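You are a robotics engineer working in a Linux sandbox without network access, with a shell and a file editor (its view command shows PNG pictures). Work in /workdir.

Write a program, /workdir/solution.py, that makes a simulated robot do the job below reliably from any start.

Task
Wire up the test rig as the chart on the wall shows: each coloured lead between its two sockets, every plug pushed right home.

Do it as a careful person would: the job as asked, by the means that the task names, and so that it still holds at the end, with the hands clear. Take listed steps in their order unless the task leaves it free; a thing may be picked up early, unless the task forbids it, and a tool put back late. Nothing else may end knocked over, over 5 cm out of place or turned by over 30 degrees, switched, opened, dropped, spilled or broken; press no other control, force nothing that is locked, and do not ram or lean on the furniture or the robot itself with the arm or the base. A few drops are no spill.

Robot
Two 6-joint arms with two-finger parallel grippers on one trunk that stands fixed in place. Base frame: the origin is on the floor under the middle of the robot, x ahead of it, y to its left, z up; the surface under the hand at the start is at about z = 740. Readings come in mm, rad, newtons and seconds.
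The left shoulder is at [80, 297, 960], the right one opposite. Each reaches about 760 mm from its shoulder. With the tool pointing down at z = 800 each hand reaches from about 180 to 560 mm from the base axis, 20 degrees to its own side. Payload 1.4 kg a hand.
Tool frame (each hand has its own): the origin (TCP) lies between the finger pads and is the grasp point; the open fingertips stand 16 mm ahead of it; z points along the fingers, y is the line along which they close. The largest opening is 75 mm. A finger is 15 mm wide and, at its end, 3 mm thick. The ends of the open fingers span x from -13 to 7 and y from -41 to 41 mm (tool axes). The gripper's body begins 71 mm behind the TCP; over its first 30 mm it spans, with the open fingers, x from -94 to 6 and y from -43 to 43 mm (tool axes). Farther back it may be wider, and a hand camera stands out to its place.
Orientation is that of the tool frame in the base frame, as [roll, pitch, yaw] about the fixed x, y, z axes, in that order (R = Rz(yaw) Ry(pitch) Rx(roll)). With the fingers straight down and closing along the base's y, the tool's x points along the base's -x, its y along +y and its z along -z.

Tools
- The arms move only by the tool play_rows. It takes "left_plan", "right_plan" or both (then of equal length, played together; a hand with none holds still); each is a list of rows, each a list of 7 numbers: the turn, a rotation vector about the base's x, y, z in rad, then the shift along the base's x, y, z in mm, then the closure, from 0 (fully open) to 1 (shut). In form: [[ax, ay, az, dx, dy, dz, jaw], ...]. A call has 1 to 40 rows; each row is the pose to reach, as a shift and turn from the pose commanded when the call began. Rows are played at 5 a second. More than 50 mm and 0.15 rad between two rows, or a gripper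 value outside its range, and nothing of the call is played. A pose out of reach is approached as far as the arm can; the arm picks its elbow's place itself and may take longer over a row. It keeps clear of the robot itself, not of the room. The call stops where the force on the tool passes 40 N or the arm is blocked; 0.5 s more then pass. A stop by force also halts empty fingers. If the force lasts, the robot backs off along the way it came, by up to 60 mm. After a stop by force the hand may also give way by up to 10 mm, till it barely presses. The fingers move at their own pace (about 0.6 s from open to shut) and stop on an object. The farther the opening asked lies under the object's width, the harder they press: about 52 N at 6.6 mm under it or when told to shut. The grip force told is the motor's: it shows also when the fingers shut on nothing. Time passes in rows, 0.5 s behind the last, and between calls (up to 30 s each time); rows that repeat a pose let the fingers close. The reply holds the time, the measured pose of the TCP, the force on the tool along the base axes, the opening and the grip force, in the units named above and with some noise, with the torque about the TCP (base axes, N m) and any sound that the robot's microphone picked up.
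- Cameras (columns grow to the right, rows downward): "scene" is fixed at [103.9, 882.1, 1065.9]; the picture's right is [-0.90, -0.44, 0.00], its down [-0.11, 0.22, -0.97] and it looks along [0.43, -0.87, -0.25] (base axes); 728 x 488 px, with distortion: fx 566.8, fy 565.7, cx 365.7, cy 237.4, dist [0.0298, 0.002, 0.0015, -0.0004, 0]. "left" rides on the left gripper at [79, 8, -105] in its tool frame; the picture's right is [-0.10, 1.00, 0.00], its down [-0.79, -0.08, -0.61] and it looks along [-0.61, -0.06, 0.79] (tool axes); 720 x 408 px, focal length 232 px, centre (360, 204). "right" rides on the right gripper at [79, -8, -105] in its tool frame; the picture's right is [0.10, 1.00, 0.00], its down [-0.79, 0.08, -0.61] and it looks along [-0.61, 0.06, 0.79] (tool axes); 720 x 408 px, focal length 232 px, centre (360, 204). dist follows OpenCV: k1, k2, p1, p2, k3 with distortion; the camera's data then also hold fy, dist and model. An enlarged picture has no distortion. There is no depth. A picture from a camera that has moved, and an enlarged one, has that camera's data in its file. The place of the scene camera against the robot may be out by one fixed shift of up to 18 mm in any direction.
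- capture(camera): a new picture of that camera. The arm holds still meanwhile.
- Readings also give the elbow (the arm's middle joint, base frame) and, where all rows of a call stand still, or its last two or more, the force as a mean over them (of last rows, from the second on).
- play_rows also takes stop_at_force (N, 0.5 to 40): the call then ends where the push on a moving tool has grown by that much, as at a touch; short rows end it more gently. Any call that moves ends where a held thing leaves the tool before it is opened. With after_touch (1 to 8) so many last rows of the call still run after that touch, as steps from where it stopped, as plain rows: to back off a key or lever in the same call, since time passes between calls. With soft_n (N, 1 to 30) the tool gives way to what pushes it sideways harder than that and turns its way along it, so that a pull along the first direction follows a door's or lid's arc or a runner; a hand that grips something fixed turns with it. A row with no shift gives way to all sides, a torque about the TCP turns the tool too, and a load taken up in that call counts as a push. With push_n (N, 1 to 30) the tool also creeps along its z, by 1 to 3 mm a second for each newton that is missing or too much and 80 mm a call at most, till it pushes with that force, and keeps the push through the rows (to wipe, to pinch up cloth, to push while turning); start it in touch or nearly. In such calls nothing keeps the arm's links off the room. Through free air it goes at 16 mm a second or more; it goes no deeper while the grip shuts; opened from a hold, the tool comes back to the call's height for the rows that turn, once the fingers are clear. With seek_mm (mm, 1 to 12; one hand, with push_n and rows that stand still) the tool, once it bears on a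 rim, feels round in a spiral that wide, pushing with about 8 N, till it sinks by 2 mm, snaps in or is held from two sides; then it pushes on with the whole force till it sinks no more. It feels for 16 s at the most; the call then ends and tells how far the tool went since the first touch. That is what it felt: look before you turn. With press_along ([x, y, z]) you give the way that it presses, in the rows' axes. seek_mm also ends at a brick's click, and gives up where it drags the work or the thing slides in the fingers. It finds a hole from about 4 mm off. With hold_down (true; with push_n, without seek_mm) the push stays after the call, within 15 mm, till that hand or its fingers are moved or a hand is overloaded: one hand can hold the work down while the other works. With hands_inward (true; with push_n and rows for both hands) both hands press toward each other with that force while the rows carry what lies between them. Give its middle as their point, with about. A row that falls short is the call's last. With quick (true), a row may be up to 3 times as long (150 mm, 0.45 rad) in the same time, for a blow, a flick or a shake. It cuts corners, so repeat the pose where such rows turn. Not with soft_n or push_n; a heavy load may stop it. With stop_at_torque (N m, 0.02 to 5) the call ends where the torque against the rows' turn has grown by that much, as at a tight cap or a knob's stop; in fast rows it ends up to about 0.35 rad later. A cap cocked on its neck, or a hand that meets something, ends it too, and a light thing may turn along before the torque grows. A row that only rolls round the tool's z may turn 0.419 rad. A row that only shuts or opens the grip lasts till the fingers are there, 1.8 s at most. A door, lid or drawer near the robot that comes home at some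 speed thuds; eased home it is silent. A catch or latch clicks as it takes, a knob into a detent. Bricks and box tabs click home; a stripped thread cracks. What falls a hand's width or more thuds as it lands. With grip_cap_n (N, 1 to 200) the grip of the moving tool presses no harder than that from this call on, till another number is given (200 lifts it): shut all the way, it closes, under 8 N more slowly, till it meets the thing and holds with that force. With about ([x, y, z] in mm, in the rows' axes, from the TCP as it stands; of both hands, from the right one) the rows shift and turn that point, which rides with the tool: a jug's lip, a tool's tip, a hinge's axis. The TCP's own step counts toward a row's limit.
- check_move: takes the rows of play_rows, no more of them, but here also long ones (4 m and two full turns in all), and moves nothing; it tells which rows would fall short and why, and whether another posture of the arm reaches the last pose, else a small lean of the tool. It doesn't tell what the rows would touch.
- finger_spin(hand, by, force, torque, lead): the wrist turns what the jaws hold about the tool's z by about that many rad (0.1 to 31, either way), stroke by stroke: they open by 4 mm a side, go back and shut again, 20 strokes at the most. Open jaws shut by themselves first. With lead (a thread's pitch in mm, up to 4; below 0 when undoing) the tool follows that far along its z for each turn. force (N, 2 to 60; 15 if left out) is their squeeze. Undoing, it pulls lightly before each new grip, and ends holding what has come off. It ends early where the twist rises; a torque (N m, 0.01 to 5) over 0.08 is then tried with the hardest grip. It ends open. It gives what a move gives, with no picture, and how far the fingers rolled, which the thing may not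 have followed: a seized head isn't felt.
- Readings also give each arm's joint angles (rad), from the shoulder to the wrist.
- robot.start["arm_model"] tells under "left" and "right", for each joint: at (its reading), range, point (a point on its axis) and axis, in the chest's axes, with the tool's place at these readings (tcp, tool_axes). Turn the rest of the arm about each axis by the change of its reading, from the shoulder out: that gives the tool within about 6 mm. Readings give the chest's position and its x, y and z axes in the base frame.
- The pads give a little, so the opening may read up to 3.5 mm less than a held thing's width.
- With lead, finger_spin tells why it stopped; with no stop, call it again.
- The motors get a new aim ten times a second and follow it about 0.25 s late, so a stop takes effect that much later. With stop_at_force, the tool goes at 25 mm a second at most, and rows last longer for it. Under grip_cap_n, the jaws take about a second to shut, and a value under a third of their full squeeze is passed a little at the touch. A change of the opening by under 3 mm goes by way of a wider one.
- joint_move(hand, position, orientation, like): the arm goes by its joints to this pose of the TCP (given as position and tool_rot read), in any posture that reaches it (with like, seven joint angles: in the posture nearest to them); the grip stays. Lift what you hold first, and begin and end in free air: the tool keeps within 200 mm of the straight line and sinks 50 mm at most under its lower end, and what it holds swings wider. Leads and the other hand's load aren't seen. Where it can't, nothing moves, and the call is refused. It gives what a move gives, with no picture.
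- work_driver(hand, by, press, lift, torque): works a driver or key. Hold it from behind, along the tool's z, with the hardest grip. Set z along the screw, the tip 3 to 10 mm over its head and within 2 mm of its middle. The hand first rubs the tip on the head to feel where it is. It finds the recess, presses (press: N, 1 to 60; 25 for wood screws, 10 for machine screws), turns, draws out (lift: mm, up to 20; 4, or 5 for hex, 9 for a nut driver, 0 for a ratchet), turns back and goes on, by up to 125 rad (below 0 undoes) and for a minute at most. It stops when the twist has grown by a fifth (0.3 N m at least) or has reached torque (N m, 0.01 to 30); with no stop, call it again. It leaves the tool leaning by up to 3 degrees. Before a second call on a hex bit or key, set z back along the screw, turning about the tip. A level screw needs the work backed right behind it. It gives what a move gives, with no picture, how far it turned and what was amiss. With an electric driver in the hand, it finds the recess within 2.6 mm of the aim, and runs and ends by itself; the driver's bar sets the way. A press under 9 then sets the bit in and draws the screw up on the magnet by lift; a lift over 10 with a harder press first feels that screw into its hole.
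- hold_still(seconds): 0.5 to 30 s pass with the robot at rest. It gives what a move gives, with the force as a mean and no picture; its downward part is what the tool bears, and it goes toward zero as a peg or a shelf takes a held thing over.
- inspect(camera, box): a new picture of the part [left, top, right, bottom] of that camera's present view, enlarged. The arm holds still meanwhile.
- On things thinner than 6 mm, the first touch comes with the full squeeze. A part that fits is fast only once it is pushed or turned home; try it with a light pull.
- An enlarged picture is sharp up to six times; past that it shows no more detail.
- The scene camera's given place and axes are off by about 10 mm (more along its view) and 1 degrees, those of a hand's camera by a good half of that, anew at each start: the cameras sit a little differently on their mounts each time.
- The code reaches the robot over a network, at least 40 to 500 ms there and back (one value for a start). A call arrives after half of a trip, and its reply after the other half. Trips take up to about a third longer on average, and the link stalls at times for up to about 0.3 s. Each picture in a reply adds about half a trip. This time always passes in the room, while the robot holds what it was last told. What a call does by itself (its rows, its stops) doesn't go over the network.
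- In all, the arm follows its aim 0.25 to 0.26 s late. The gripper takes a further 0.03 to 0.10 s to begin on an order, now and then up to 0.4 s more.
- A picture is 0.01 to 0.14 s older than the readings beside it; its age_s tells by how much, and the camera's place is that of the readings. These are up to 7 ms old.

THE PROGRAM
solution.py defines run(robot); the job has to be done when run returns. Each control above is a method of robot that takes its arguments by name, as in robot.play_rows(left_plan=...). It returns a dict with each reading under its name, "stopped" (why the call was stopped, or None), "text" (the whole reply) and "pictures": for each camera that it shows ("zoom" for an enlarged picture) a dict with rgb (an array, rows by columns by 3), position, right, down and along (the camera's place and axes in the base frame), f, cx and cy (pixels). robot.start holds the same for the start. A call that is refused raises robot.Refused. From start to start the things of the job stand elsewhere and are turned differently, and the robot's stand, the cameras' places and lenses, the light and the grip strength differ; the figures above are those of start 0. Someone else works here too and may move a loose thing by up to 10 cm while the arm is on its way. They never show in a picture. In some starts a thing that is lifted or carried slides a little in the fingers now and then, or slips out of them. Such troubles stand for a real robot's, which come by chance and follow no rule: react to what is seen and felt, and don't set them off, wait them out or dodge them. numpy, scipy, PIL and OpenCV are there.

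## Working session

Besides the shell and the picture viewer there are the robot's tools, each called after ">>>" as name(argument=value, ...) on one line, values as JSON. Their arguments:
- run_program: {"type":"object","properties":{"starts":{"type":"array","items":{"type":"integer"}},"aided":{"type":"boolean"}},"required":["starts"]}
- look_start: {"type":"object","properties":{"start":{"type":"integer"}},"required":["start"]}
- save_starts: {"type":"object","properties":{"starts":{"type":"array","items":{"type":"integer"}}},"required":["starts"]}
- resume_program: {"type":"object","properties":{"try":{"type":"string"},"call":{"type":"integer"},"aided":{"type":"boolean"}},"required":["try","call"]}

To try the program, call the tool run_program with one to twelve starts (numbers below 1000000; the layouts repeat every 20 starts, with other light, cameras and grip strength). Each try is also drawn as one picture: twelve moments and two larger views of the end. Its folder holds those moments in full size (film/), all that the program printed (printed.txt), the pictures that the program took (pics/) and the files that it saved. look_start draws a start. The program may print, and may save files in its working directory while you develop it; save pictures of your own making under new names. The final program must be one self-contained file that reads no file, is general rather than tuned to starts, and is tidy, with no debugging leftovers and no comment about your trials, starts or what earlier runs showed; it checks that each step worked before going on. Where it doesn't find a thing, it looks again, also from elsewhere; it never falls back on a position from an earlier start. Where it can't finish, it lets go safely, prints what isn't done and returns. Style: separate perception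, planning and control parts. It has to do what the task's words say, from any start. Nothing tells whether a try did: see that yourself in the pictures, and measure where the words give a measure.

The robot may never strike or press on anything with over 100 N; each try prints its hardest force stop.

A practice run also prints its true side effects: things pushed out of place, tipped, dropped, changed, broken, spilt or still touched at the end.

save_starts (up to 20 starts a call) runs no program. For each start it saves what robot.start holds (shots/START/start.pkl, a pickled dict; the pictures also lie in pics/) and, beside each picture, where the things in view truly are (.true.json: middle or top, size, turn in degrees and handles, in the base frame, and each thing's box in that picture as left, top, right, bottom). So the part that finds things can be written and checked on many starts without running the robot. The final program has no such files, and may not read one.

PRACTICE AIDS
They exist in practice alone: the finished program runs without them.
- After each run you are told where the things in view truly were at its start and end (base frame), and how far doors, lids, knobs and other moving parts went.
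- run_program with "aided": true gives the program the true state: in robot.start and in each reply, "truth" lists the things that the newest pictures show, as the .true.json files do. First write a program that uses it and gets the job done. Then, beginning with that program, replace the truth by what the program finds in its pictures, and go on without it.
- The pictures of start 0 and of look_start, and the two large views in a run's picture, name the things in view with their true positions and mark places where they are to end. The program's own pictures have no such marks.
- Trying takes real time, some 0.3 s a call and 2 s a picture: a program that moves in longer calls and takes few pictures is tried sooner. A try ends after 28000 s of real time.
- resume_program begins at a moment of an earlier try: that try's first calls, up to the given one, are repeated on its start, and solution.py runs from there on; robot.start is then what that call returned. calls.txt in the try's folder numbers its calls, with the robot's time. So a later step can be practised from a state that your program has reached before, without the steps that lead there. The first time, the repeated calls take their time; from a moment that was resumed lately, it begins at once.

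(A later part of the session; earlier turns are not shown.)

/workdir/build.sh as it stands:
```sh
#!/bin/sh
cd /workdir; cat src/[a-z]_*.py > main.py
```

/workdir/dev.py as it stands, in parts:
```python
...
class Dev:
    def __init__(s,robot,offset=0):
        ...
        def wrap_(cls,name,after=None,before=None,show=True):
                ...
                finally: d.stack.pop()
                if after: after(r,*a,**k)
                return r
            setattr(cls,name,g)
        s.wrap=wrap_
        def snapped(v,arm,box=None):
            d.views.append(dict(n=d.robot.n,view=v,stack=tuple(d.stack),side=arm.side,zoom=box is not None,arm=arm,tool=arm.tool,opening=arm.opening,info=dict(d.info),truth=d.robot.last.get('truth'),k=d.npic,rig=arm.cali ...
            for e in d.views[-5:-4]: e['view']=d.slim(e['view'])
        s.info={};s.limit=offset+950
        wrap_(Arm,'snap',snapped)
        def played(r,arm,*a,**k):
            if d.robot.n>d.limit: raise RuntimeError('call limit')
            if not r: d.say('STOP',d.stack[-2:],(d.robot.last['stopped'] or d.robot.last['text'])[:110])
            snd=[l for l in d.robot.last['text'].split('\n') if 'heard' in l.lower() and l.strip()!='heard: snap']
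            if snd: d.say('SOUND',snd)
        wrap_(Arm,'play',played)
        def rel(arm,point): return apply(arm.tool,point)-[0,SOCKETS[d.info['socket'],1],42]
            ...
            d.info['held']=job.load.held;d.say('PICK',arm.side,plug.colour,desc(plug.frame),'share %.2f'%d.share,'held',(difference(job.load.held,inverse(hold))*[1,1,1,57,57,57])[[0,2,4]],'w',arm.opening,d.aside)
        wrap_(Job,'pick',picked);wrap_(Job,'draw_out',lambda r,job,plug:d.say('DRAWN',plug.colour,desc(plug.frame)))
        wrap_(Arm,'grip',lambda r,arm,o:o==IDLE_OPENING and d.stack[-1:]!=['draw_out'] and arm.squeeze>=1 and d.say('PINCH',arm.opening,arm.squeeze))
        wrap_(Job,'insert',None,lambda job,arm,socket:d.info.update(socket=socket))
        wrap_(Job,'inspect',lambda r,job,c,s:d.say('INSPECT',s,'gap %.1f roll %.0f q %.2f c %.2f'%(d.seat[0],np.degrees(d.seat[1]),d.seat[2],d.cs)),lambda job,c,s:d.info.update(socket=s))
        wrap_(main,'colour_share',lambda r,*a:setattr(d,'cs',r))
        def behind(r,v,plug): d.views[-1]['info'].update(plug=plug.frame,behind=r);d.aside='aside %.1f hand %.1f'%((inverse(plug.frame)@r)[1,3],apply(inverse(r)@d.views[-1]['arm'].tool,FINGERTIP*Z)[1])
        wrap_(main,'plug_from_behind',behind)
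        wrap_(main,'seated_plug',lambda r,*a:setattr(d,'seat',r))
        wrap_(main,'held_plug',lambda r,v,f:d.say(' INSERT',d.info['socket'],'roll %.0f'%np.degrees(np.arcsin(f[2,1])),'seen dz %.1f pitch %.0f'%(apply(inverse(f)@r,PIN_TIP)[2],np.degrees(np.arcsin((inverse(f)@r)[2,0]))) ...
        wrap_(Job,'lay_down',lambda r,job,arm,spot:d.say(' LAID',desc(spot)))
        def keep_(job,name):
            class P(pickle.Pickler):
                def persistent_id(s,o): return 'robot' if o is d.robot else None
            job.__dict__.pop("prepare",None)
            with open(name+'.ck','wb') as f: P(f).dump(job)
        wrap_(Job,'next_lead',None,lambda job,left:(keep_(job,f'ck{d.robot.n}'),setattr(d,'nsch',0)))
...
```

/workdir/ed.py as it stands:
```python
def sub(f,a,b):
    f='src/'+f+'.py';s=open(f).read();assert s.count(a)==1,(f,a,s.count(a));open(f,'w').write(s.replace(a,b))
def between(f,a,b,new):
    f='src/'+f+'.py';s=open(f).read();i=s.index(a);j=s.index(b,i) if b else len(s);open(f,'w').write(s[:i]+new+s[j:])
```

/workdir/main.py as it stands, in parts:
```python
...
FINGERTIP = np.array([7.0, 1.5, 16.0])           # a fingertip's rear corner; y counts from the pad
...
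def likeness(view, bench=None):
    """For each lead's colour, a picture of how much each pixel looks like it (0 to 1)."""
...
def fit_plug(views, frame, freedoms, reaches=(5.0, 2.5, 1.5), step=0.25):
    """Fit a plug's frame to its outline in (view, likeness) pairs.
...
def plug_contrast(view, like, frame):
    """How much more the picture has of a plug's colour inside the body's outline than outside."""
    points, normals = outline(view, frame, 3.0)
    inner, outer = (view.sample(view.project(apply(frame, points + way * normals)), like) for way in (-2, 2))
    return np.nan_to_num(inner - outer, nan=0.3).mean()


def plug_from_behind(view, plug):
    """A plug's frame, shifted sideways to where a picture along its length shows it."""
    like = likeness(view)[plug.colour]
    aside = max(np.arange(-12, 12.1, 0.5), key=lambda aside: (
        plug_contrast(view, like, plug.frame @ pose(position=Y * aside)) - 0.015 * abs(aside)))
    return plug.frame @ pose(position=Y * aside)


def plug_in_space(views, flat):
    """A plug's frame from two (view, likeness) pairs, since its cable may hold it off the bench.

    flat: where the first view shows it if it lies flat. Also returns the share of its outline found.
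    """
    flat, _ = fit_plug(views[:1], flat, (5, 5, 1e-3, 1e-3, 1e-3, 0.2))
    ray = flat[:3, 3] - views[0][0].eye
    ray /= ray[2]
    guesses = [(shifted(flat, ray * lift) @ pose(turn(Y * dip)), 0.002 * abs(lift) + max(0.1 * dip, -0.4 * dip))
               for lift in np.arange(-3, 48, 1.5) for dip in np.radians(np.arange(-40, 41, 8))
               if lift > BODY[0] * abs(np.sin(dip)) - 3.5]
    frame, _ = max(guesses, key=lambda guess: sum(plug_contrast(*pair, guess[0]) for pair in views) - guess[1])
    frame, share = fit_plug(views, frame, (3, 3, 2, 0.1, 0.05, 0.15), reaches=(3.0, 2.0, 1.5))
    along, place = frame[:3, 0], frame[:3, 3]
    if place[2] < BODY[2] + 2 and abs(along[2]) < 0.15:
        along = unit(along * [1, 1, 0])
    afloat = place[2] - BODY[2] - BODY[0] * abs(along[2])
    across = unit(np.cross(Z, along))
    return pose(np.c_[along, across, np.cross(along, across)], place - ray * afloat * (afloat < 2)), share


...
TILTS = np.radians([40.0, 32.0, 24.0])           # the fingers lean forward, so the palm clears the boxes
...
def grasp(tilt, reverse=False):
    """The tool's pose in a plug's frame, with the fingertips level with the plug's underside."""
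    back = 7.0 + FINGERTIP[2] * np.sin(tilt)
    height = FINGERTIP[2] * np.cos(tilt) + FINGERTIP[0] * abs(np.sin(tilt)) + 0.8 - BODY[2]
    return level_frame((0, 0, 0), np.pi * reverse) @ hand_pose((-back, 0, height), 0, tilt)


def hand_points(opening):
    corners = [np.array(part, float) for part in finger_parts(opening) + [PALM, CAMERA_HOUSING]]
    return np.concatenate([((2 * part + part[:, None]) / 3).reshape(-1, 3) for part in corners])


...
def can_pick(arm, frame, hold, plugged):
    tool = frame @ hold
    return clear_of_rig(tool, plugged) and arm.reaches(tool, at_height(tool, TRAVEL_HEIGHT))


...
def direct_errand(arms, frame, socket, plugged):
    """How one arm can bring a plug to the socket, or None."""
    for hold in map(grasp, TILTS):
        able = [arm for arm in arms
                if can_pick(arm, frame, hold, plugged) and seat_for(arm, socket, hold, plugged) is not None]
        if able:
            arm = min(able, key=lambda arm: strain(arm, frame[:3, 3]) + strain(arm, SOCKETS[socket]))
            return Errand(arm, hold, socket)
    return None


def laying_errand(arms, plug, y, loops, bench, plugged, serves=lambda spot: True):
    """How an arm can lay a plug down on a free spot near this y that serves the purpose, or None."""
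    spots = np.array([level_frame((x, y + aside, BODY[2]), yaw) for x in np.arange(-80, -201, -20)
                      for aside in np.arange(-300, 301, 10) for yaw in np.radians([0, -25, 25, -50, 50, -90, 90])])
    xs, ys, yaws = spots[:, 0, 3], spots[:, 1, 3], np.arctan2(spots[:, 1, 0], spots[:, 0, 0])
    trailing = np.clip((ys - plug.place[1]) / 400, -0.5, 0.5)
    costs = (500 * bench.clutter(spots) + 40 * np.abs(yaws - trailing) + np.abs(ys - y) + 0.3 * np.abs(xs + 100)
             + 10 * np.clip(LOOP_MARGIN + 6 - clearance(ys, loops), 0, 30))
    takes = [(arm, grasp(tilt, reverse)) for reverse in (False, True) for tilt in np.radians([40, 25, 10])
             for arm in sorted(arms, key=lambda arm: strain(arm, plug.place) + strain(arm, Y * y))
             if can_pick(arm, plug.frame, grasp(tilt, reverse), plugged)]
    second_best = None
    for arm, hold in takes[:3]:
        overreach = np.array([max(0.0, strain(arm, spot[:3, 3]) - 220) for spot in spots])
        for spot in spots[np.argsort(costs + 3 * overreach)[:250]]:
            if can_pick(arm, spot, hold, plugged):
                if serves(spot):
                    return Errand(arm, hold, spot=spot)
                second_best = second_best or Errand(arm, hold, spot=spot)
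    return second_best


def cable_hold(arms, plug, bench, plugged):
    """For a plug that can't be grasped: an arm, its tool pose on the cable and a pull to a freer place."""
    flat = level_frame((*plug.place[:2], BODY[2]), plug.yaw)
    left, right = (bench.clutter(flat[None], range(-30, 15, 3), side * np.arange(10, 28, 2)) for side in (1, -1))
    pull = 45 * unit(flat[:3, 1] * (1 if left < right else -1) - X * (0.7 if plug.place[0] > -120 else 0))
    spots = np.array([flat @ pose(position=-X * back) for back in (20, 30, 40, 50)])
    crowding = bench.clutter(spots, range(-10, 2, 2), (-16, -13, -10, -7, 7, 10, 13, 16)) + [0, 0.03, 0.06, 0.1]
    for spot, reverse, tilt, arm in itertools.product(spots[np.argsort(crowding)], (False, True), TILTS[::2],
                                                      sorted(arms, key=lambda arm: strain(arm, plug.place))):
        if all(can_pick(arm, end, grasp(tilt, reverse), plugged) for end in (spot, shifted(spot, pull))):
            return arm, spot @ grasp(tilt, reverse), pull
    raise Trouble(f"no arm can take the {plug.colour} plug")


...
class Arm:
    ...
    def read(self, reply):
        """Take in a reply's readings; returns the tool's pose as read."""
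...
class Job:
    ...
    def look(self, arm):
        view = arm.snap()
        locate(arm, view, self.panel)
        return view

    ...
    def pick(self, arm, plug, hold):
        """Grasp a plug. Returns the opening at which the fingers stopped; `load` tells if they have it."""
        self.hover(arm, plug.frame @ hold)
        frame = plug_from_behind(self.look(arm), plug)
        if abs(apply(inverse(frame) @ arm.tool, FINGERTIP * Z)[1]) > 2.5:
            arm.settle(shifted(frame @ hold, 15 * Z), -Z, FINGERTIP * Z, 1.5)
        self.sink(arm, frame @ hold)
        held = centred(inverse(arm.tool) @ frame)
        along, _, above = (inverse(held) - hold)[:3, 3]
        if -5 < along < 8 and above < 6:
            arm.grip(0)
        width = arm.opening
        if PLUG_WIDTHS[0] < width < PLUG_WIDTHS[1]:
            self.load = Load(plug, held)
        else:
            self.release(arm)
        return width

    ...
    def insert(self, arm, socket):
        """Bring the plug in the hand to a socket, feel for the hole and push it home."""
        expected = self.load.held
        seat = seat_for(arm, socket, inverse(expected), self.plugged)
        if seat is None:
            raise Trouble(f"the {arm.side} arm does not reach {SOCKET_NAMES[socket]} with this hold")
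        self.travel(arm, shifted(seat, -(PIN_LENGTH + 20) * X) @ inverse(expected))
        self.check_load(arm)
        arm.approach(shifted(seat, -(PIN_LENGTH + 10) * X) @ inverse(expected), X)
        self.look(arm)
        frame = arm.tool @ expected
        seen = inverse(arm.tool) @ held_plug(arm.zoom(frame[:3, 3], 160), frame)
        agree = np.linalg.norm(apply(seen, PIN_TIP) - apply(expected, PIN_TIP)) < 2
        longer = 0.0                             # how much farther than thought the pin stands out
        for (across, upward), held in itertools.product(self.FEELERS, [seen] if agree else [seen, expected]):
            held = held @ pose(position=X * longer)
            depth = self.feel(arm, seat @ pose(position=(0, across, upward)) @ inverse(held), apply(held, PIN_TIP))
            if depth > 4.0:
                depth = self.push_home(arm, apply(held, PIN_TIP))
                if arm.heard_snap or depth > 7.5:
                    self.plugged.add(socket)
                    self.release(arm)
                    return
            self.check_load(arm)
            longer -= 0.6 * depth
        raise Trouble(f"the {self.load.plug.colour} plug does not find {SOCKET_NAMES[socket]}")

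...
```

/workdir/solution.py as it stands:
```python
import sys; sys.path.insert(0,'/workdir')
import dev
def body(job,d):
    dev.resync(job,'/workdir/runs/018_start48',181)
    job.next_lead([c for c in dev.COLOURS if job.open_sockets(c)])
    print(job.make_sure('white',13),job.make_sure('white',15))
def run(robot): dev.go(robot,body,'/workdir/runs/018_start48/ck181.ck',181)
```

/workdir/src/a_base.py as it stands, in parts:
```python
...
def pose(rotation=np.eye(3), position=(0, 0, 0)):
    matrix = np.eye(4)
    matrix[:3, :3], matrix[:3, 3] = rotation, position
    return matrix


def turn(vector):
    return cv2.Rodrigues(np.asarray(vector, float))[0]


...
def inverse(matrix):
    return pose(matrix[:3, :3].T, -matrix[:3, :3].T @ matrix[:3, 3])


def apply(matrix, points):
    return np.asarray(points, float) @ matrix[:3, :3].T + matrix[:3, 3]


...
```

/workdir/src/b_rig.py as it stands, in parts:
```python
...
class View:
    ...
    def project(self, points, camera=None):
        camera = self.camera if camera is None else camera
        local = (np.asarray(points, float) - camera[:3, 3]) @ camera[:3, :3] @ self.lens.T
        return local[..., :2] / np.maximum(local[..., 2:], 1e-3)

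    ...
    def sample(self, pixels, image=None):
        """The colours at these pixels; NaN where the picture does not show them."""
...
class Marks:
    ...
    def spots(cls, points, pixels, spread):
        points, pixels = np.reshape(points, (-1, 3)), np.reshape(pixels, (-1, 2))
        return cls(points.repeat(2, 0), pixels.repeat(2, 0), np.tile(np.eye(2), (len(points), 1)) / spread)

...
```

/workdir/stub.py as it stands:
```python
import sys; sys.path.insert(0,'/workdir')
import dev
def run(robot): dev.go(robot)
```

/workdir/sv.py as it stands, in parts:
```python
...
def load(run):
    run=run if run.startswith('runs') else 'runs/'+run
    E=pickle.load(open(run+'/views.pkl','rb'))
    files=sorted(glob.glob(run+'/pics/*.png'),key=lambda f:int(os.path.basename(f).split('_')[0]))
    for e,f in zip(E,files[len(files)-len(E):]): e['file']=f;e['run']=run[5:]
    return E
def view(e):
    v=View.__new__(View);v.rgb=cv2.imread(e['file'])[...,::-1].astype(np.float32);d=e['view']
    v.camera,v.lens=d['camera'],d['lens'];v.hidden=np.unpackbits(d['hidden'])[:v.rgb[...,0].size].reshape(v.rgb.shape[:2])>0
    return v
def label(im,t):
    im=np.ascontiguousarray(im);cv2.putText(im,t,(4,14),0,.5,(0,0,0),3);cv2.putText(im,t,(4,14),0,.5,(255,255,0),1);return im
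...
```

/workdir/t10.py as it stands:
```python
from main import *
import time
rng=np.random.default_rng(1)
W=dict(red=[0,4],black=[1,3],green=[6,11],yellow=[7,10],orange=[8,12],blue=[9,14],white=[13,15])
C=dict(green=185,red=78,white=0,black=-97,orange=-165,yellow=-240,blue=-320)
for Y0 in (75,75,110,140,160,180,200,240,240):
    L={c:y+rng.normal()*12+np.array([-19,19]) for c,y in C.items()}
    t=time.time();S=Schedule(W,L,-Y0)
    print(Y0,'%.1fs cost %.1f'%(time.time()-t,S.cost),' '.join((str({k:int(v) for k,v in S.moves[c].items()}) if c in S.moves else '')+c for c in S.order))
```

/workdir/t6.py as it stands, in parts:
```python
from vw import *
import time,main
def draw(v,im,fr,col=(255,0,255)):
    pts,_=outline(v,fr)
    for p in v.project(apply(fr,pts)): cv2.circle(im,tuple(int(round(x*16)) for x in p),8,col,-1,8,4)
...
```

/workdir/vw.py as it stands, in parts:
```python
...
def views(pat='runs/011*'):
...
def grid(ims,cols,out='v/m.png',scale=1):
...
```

View /workdir/v/m.png

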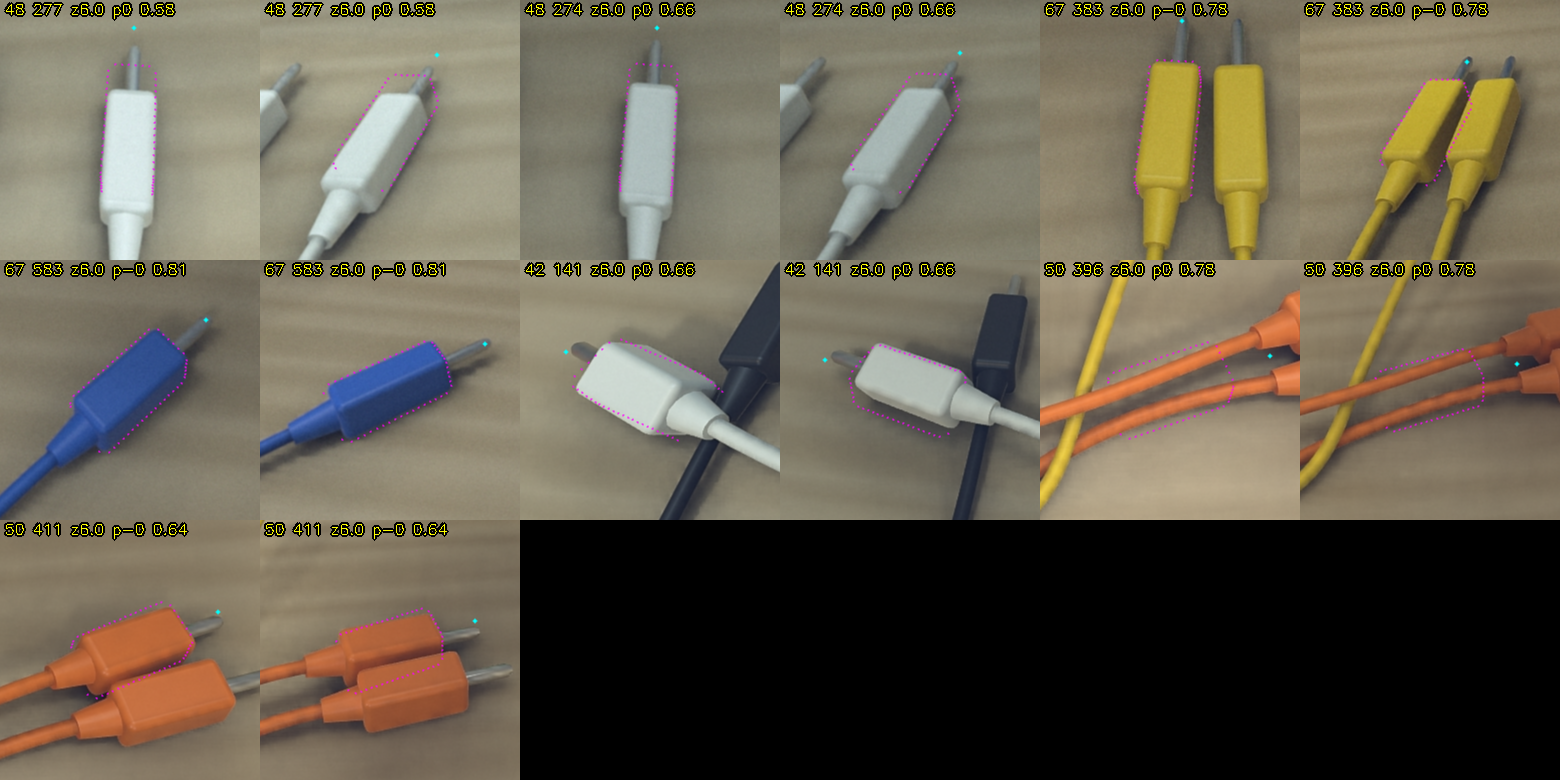

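```bash
cd /workdir && cat > /tmp/e.py <<'E'
import sys; sys.path.insert(0,'/workdir')
from ed import *
between('e_held','def plug_from_behind(','def plug_in_space(','''def slid_to_fit(view, like, frame, axis):
    """A plug's frame, shifted along one of its own axes to where the picture shows it best."""
    shift = max(np.arange(-12, 12.1, 0.5), key=lambda shift: (
        plug_contrast(view, like, frame @ pose(position=axis * shift)) - 0.004 * abs(shift)))
    return frame @ pose(position=axis * shift)


''')
sub('e_held','''    flat, _ = fit_plug(views[:1], flat, (5, 5, 1e-3, 1e-3, 1e-3, 0.2))
''','''    flat, _ = fit_plug(views[:1], flat, (5, 5, 1e-3, 1e-3, 1e-3, 0.2))
    flat = slid_to_fit(*views[0], flat, X)
    flat, _ = fit_plug(views[:1], flat, (5, 5, 1e-3, 1e-3, 1e-3, 0.2), reaches=(2.5, 1.5))
''')
sub('m_job','''        frame = plug_from_behind(self.look(arm), plug)
''','''        view = self.look(arm)
        frame = slid_to_fit(view, likeness(view)[plug.colour], plug.frame, Y)
''')
E
python3 /tmp/e.py; ./build.sh; cat > t18.py <<'E'
from sv import *
from t6 import draw
ims=[];N=0;S=[]
for run in sys.argv[1:]:
  E=load(run)
  for i,e in enumerate(E):
    if 'flat' in e['info'] and e['zoom'] and 'examine' in e['stack']:
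        c=e['info']['colour'];V=[view(E[i-2]),view(e)];P=[(v,likeness(v)[c]) for v in V]
        f0,s0=e['info']['fit'];fr,sh=plug_in_space(P,e['info']['flat']);N+=1;S.append((s0,sh))
        if np.linalg.norm((fr-f0)[:3,3])>1.2:
          print(run,e['n'],c,'%.2f -> %.2f'%(s0,sh),(inverse(f0)@fr)[:3,3])
          for v in V:
            im=v.rgb.copy();draw(v,im,fr);k=v.project(fr[:3,3]).astype(int);ims.append(label(cv2.getRectSubPix(im,(260,260),(float(k[0]),float(k[1])))[::-1,::-1],'%s %d z%.1f p%.0f %.2f'%(run[-2:],e['n'],fr[2,3],np.degrees(np.arcsin(fr[2,0])),sh)))
print(N,np.mean(S,0).round(3).tolist());grid(ims[:24],6,'v/m.png',1)
E
time python3 t18.py 019_start48 $(ls runs | grep ^018_)
```

```text
019_start48 277 white 0.58 -> 0.97 [-6.2 -0.1  0. ]
018_start48 274 white 0.66 -> 0.94 [-4.5 -0.1  0. ]
018_start50 396 orange 0.78 -> 0.71 [6.1 1.  0. ]
018_start51 749 blue 0.68 -> 0.83 [-5.2  1.8  1.8]
190 [0.939, 0.942]
real	2m26.854s
user	2m26.117s
sys	0m0.689s
```

View /workdir/v/m.png

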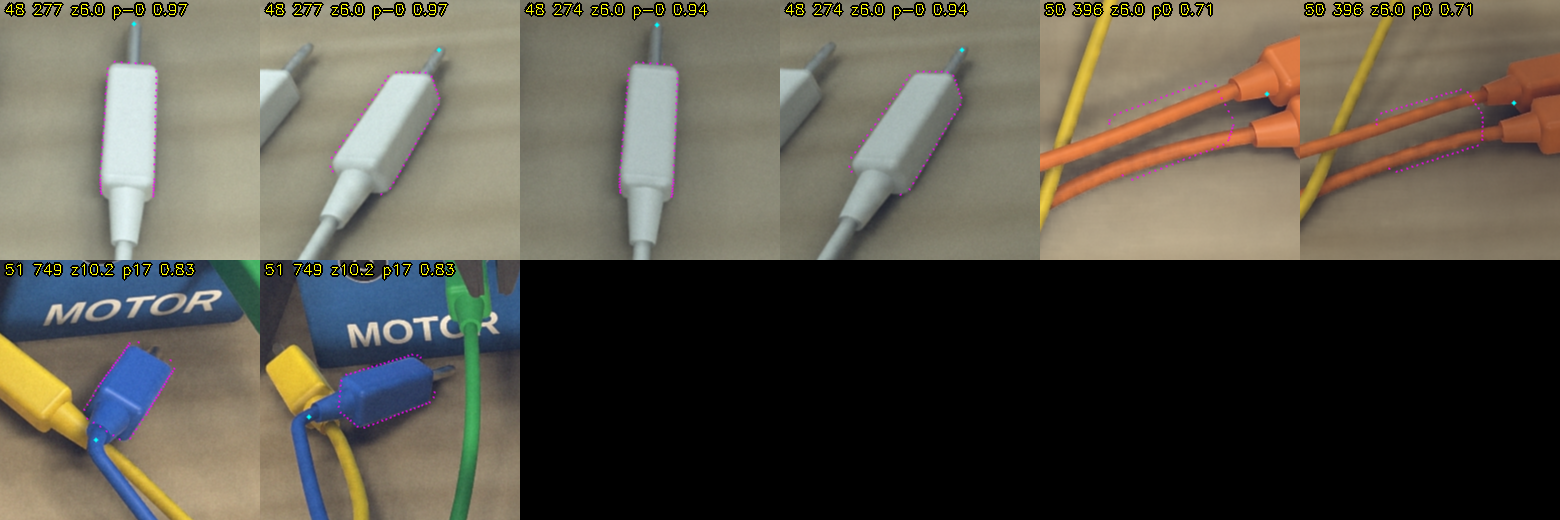

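```bash
cd /workdir && cat > /tmp/e.py <<'E'
import sys; sys.path.insert(0,'/workdir')
from ed import *
sub('e_held','''def plug_in_space(views, flat):''','''def pin_first(views, frame):
    """A plug's frame, turned round if the (view, likeness) pairs show its sleeve at the front."""
    ends = apply(frame, np.multiply.outer([[-1], [1]] * np.linspace(22, 32, 6), X))
    rear, front = sum(np.nan_to_num(view.sample(view.project(ends), like), nan=0.5).mean(1) for view, like in views)
    return frame @ pose(turn(Z * np.pi * (front > rear + 0.3)))


def plug_in_space(views, flat):''')
sub('e_held','''    along, place = frame[:3, 0], frame[:3, 3]
''','''    along, place = pin_first(views, frame)[:3, 0], frame[:3, 3]
''')
sub('g_plan','''def hand_points(opening):''','''def holds_for(frame, tilts=TILTS, reverse=False):
    """The holds to try on a plug. Along the bench, the lowest camera would land on other plugs."""
    return [grasp(tilt, reverse) for tilt in (tilts if abs(frame[1, 0]) < 0.64 else np.roll(tilts, -1))]


def hand_points(opening):''')
sub('g_plan','for hold in map(grasp, TILTS):','for hold in holds_for(frame):')
sub('g_plan','''    takes = [(arm, grasp(tilt, reverse)) for reverse in (False, True) for tilt in np.radians([40, 25, 10])
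''','''    takes = [(arm, hold) for reverse in (False, True)
             for hold in holds_for(plug.frame, np.radians([40, 25, 10]), reverse)
''')
sub('g_plan','if can_pick(arm, plug.frame, grasp(tilt, reverse), plugged)]','if can_pick(arm, plug.frame, hold, plugged)]')
sub('g_plan','reverse, tilt, arm in itertools.product(spots[np.argsort(crowding)], (False, True), TILTS[::2],','reverse, tilt, arm in itertools.product(spots[np.argsort(crowding)], (False, True), TILTS[1:],')
sub('m_job','arm.heard_snap or depth > 7.5','arm.heard_snap or depth > 11.0')
E
python3 /tmp/e.py; ./build.sh; cat > t19.py <<'E'
from sv import *
for run in sys.argv[1:]:
  E=load(run);o=[]
  for i,e in enumerate(E):
    if 'flat' in e['info'] and e['zoom'] and 'examine' in e['stack']:
        c=e['info']['colour'];V=[view(E[i-2]),view(e)];P=[(v,likeness(v)[c]) for v in V];frame,s0=e['info']['fit']
        ends = apply(frame, np.multiply.outer([[-1], [1]] * np.linspace(22, 32, 6), X))
        r,f=sum(np.nan_to_num(v.sample(v.project(ends), like), nan=0.5).mean(1) for v, like in P)
        if r-f<0.9:o.append('%d %s %.2f %.2f'%(e['n'],c,r,f))
  print(run,o)
E
python3 t19.py 019_start48 $(ls runs | grep "^018_\|^014_")
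```

```text
019_start48 []
014_start45 ['336 white 1.93 1.04', '434 yellow 0.83 0.01']
014_start47 ['232 white 1.89 1.06', '256 white 0.70 0.83', '314 yellow 0.91 0.97', '322 yellow 0.90 0.94', '330 yellow 0.01 0.91', '338 yellow 0.00 0.96', '346 yellow 0.92 0.95', '530 orange 0.23 0.01', '544 orange 0.39 0.01', '1373 yellow 0.01 1.94', '1386 yellow 0.00 1.93', '1402 yellow 0.01 1.90', '1418 yellow 0.00 1.89', '1537 yellow 0.00 1.96']
014_start63 ['109 white 1.92 1.26']
014_start69 ['111 white 1.91 1.25']
018_start41 ['260 white 1.86 1.08']
018_start42 ['116 white 1.89 1.23']
018_start44 ['144 black 1.62 0.79', '308 white 1.93 1.16']
018_start48 ['304 white 1.93 1.06', '332 white 1.92 1.12']
018_start50 ['255 white 1.94 1.17', '279 white 1.95 1.09', '396 orange 0.05 0.04']
018_start51 ['113 white 1.82 1.14', '444 yellow 0.26 0.01', '667 blue 1.57 0.88', '687 blue 1.76 1.26', '749 blue 1.00 0.38']
018_start52 ['330 white 1.91 1.25', '355 white 1.93 1.04']
018_start67 ['261 white 1.95 1.11']
```

```bash
cd /workdir && python3 - <<'E'
s=open('/workdir/dev.py').read()
i=s.index("        def behind(");j=s.index("        wrap_(main,'seated_plug'")
s=s[:i]+"""        def behind(r,v,like,frame,axis):
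            if axis[1]: d.views[-1]['info'].update(plug=frame,behind=r);d.aside='aside %.1f hand %.1f'%((inverse(frame)@r)[1,3],apply(inverse(r)@d.views[-1]['arm'].tool,FINGERTIP*Z)[1])
        wrap_(main,'slid_to_fit',behind)
"""+s[j:]
s=s.replace("offset+950","offset+1100")
open('/workdir/dev.py','w').write(s)
E
python3 -c "import dev"; cp stub.py solution.py; python3 t10.py 2>&1 | tail -3 | cut -c1-200
```

```text
200 3.0s cost 13.4 {'yellow': -435, 'blue': -510}white {'green': -5}red black orange green yellow blue
240 3.1s cost 11.2 {'green': 275}red {'blue': -435}white black {'yellow': -15}orange yellow green blue
240 2.8s cost 11.2 {'green': 275}red {'blue': -435}white black {'yellow': -15}orange yellow green blue
```

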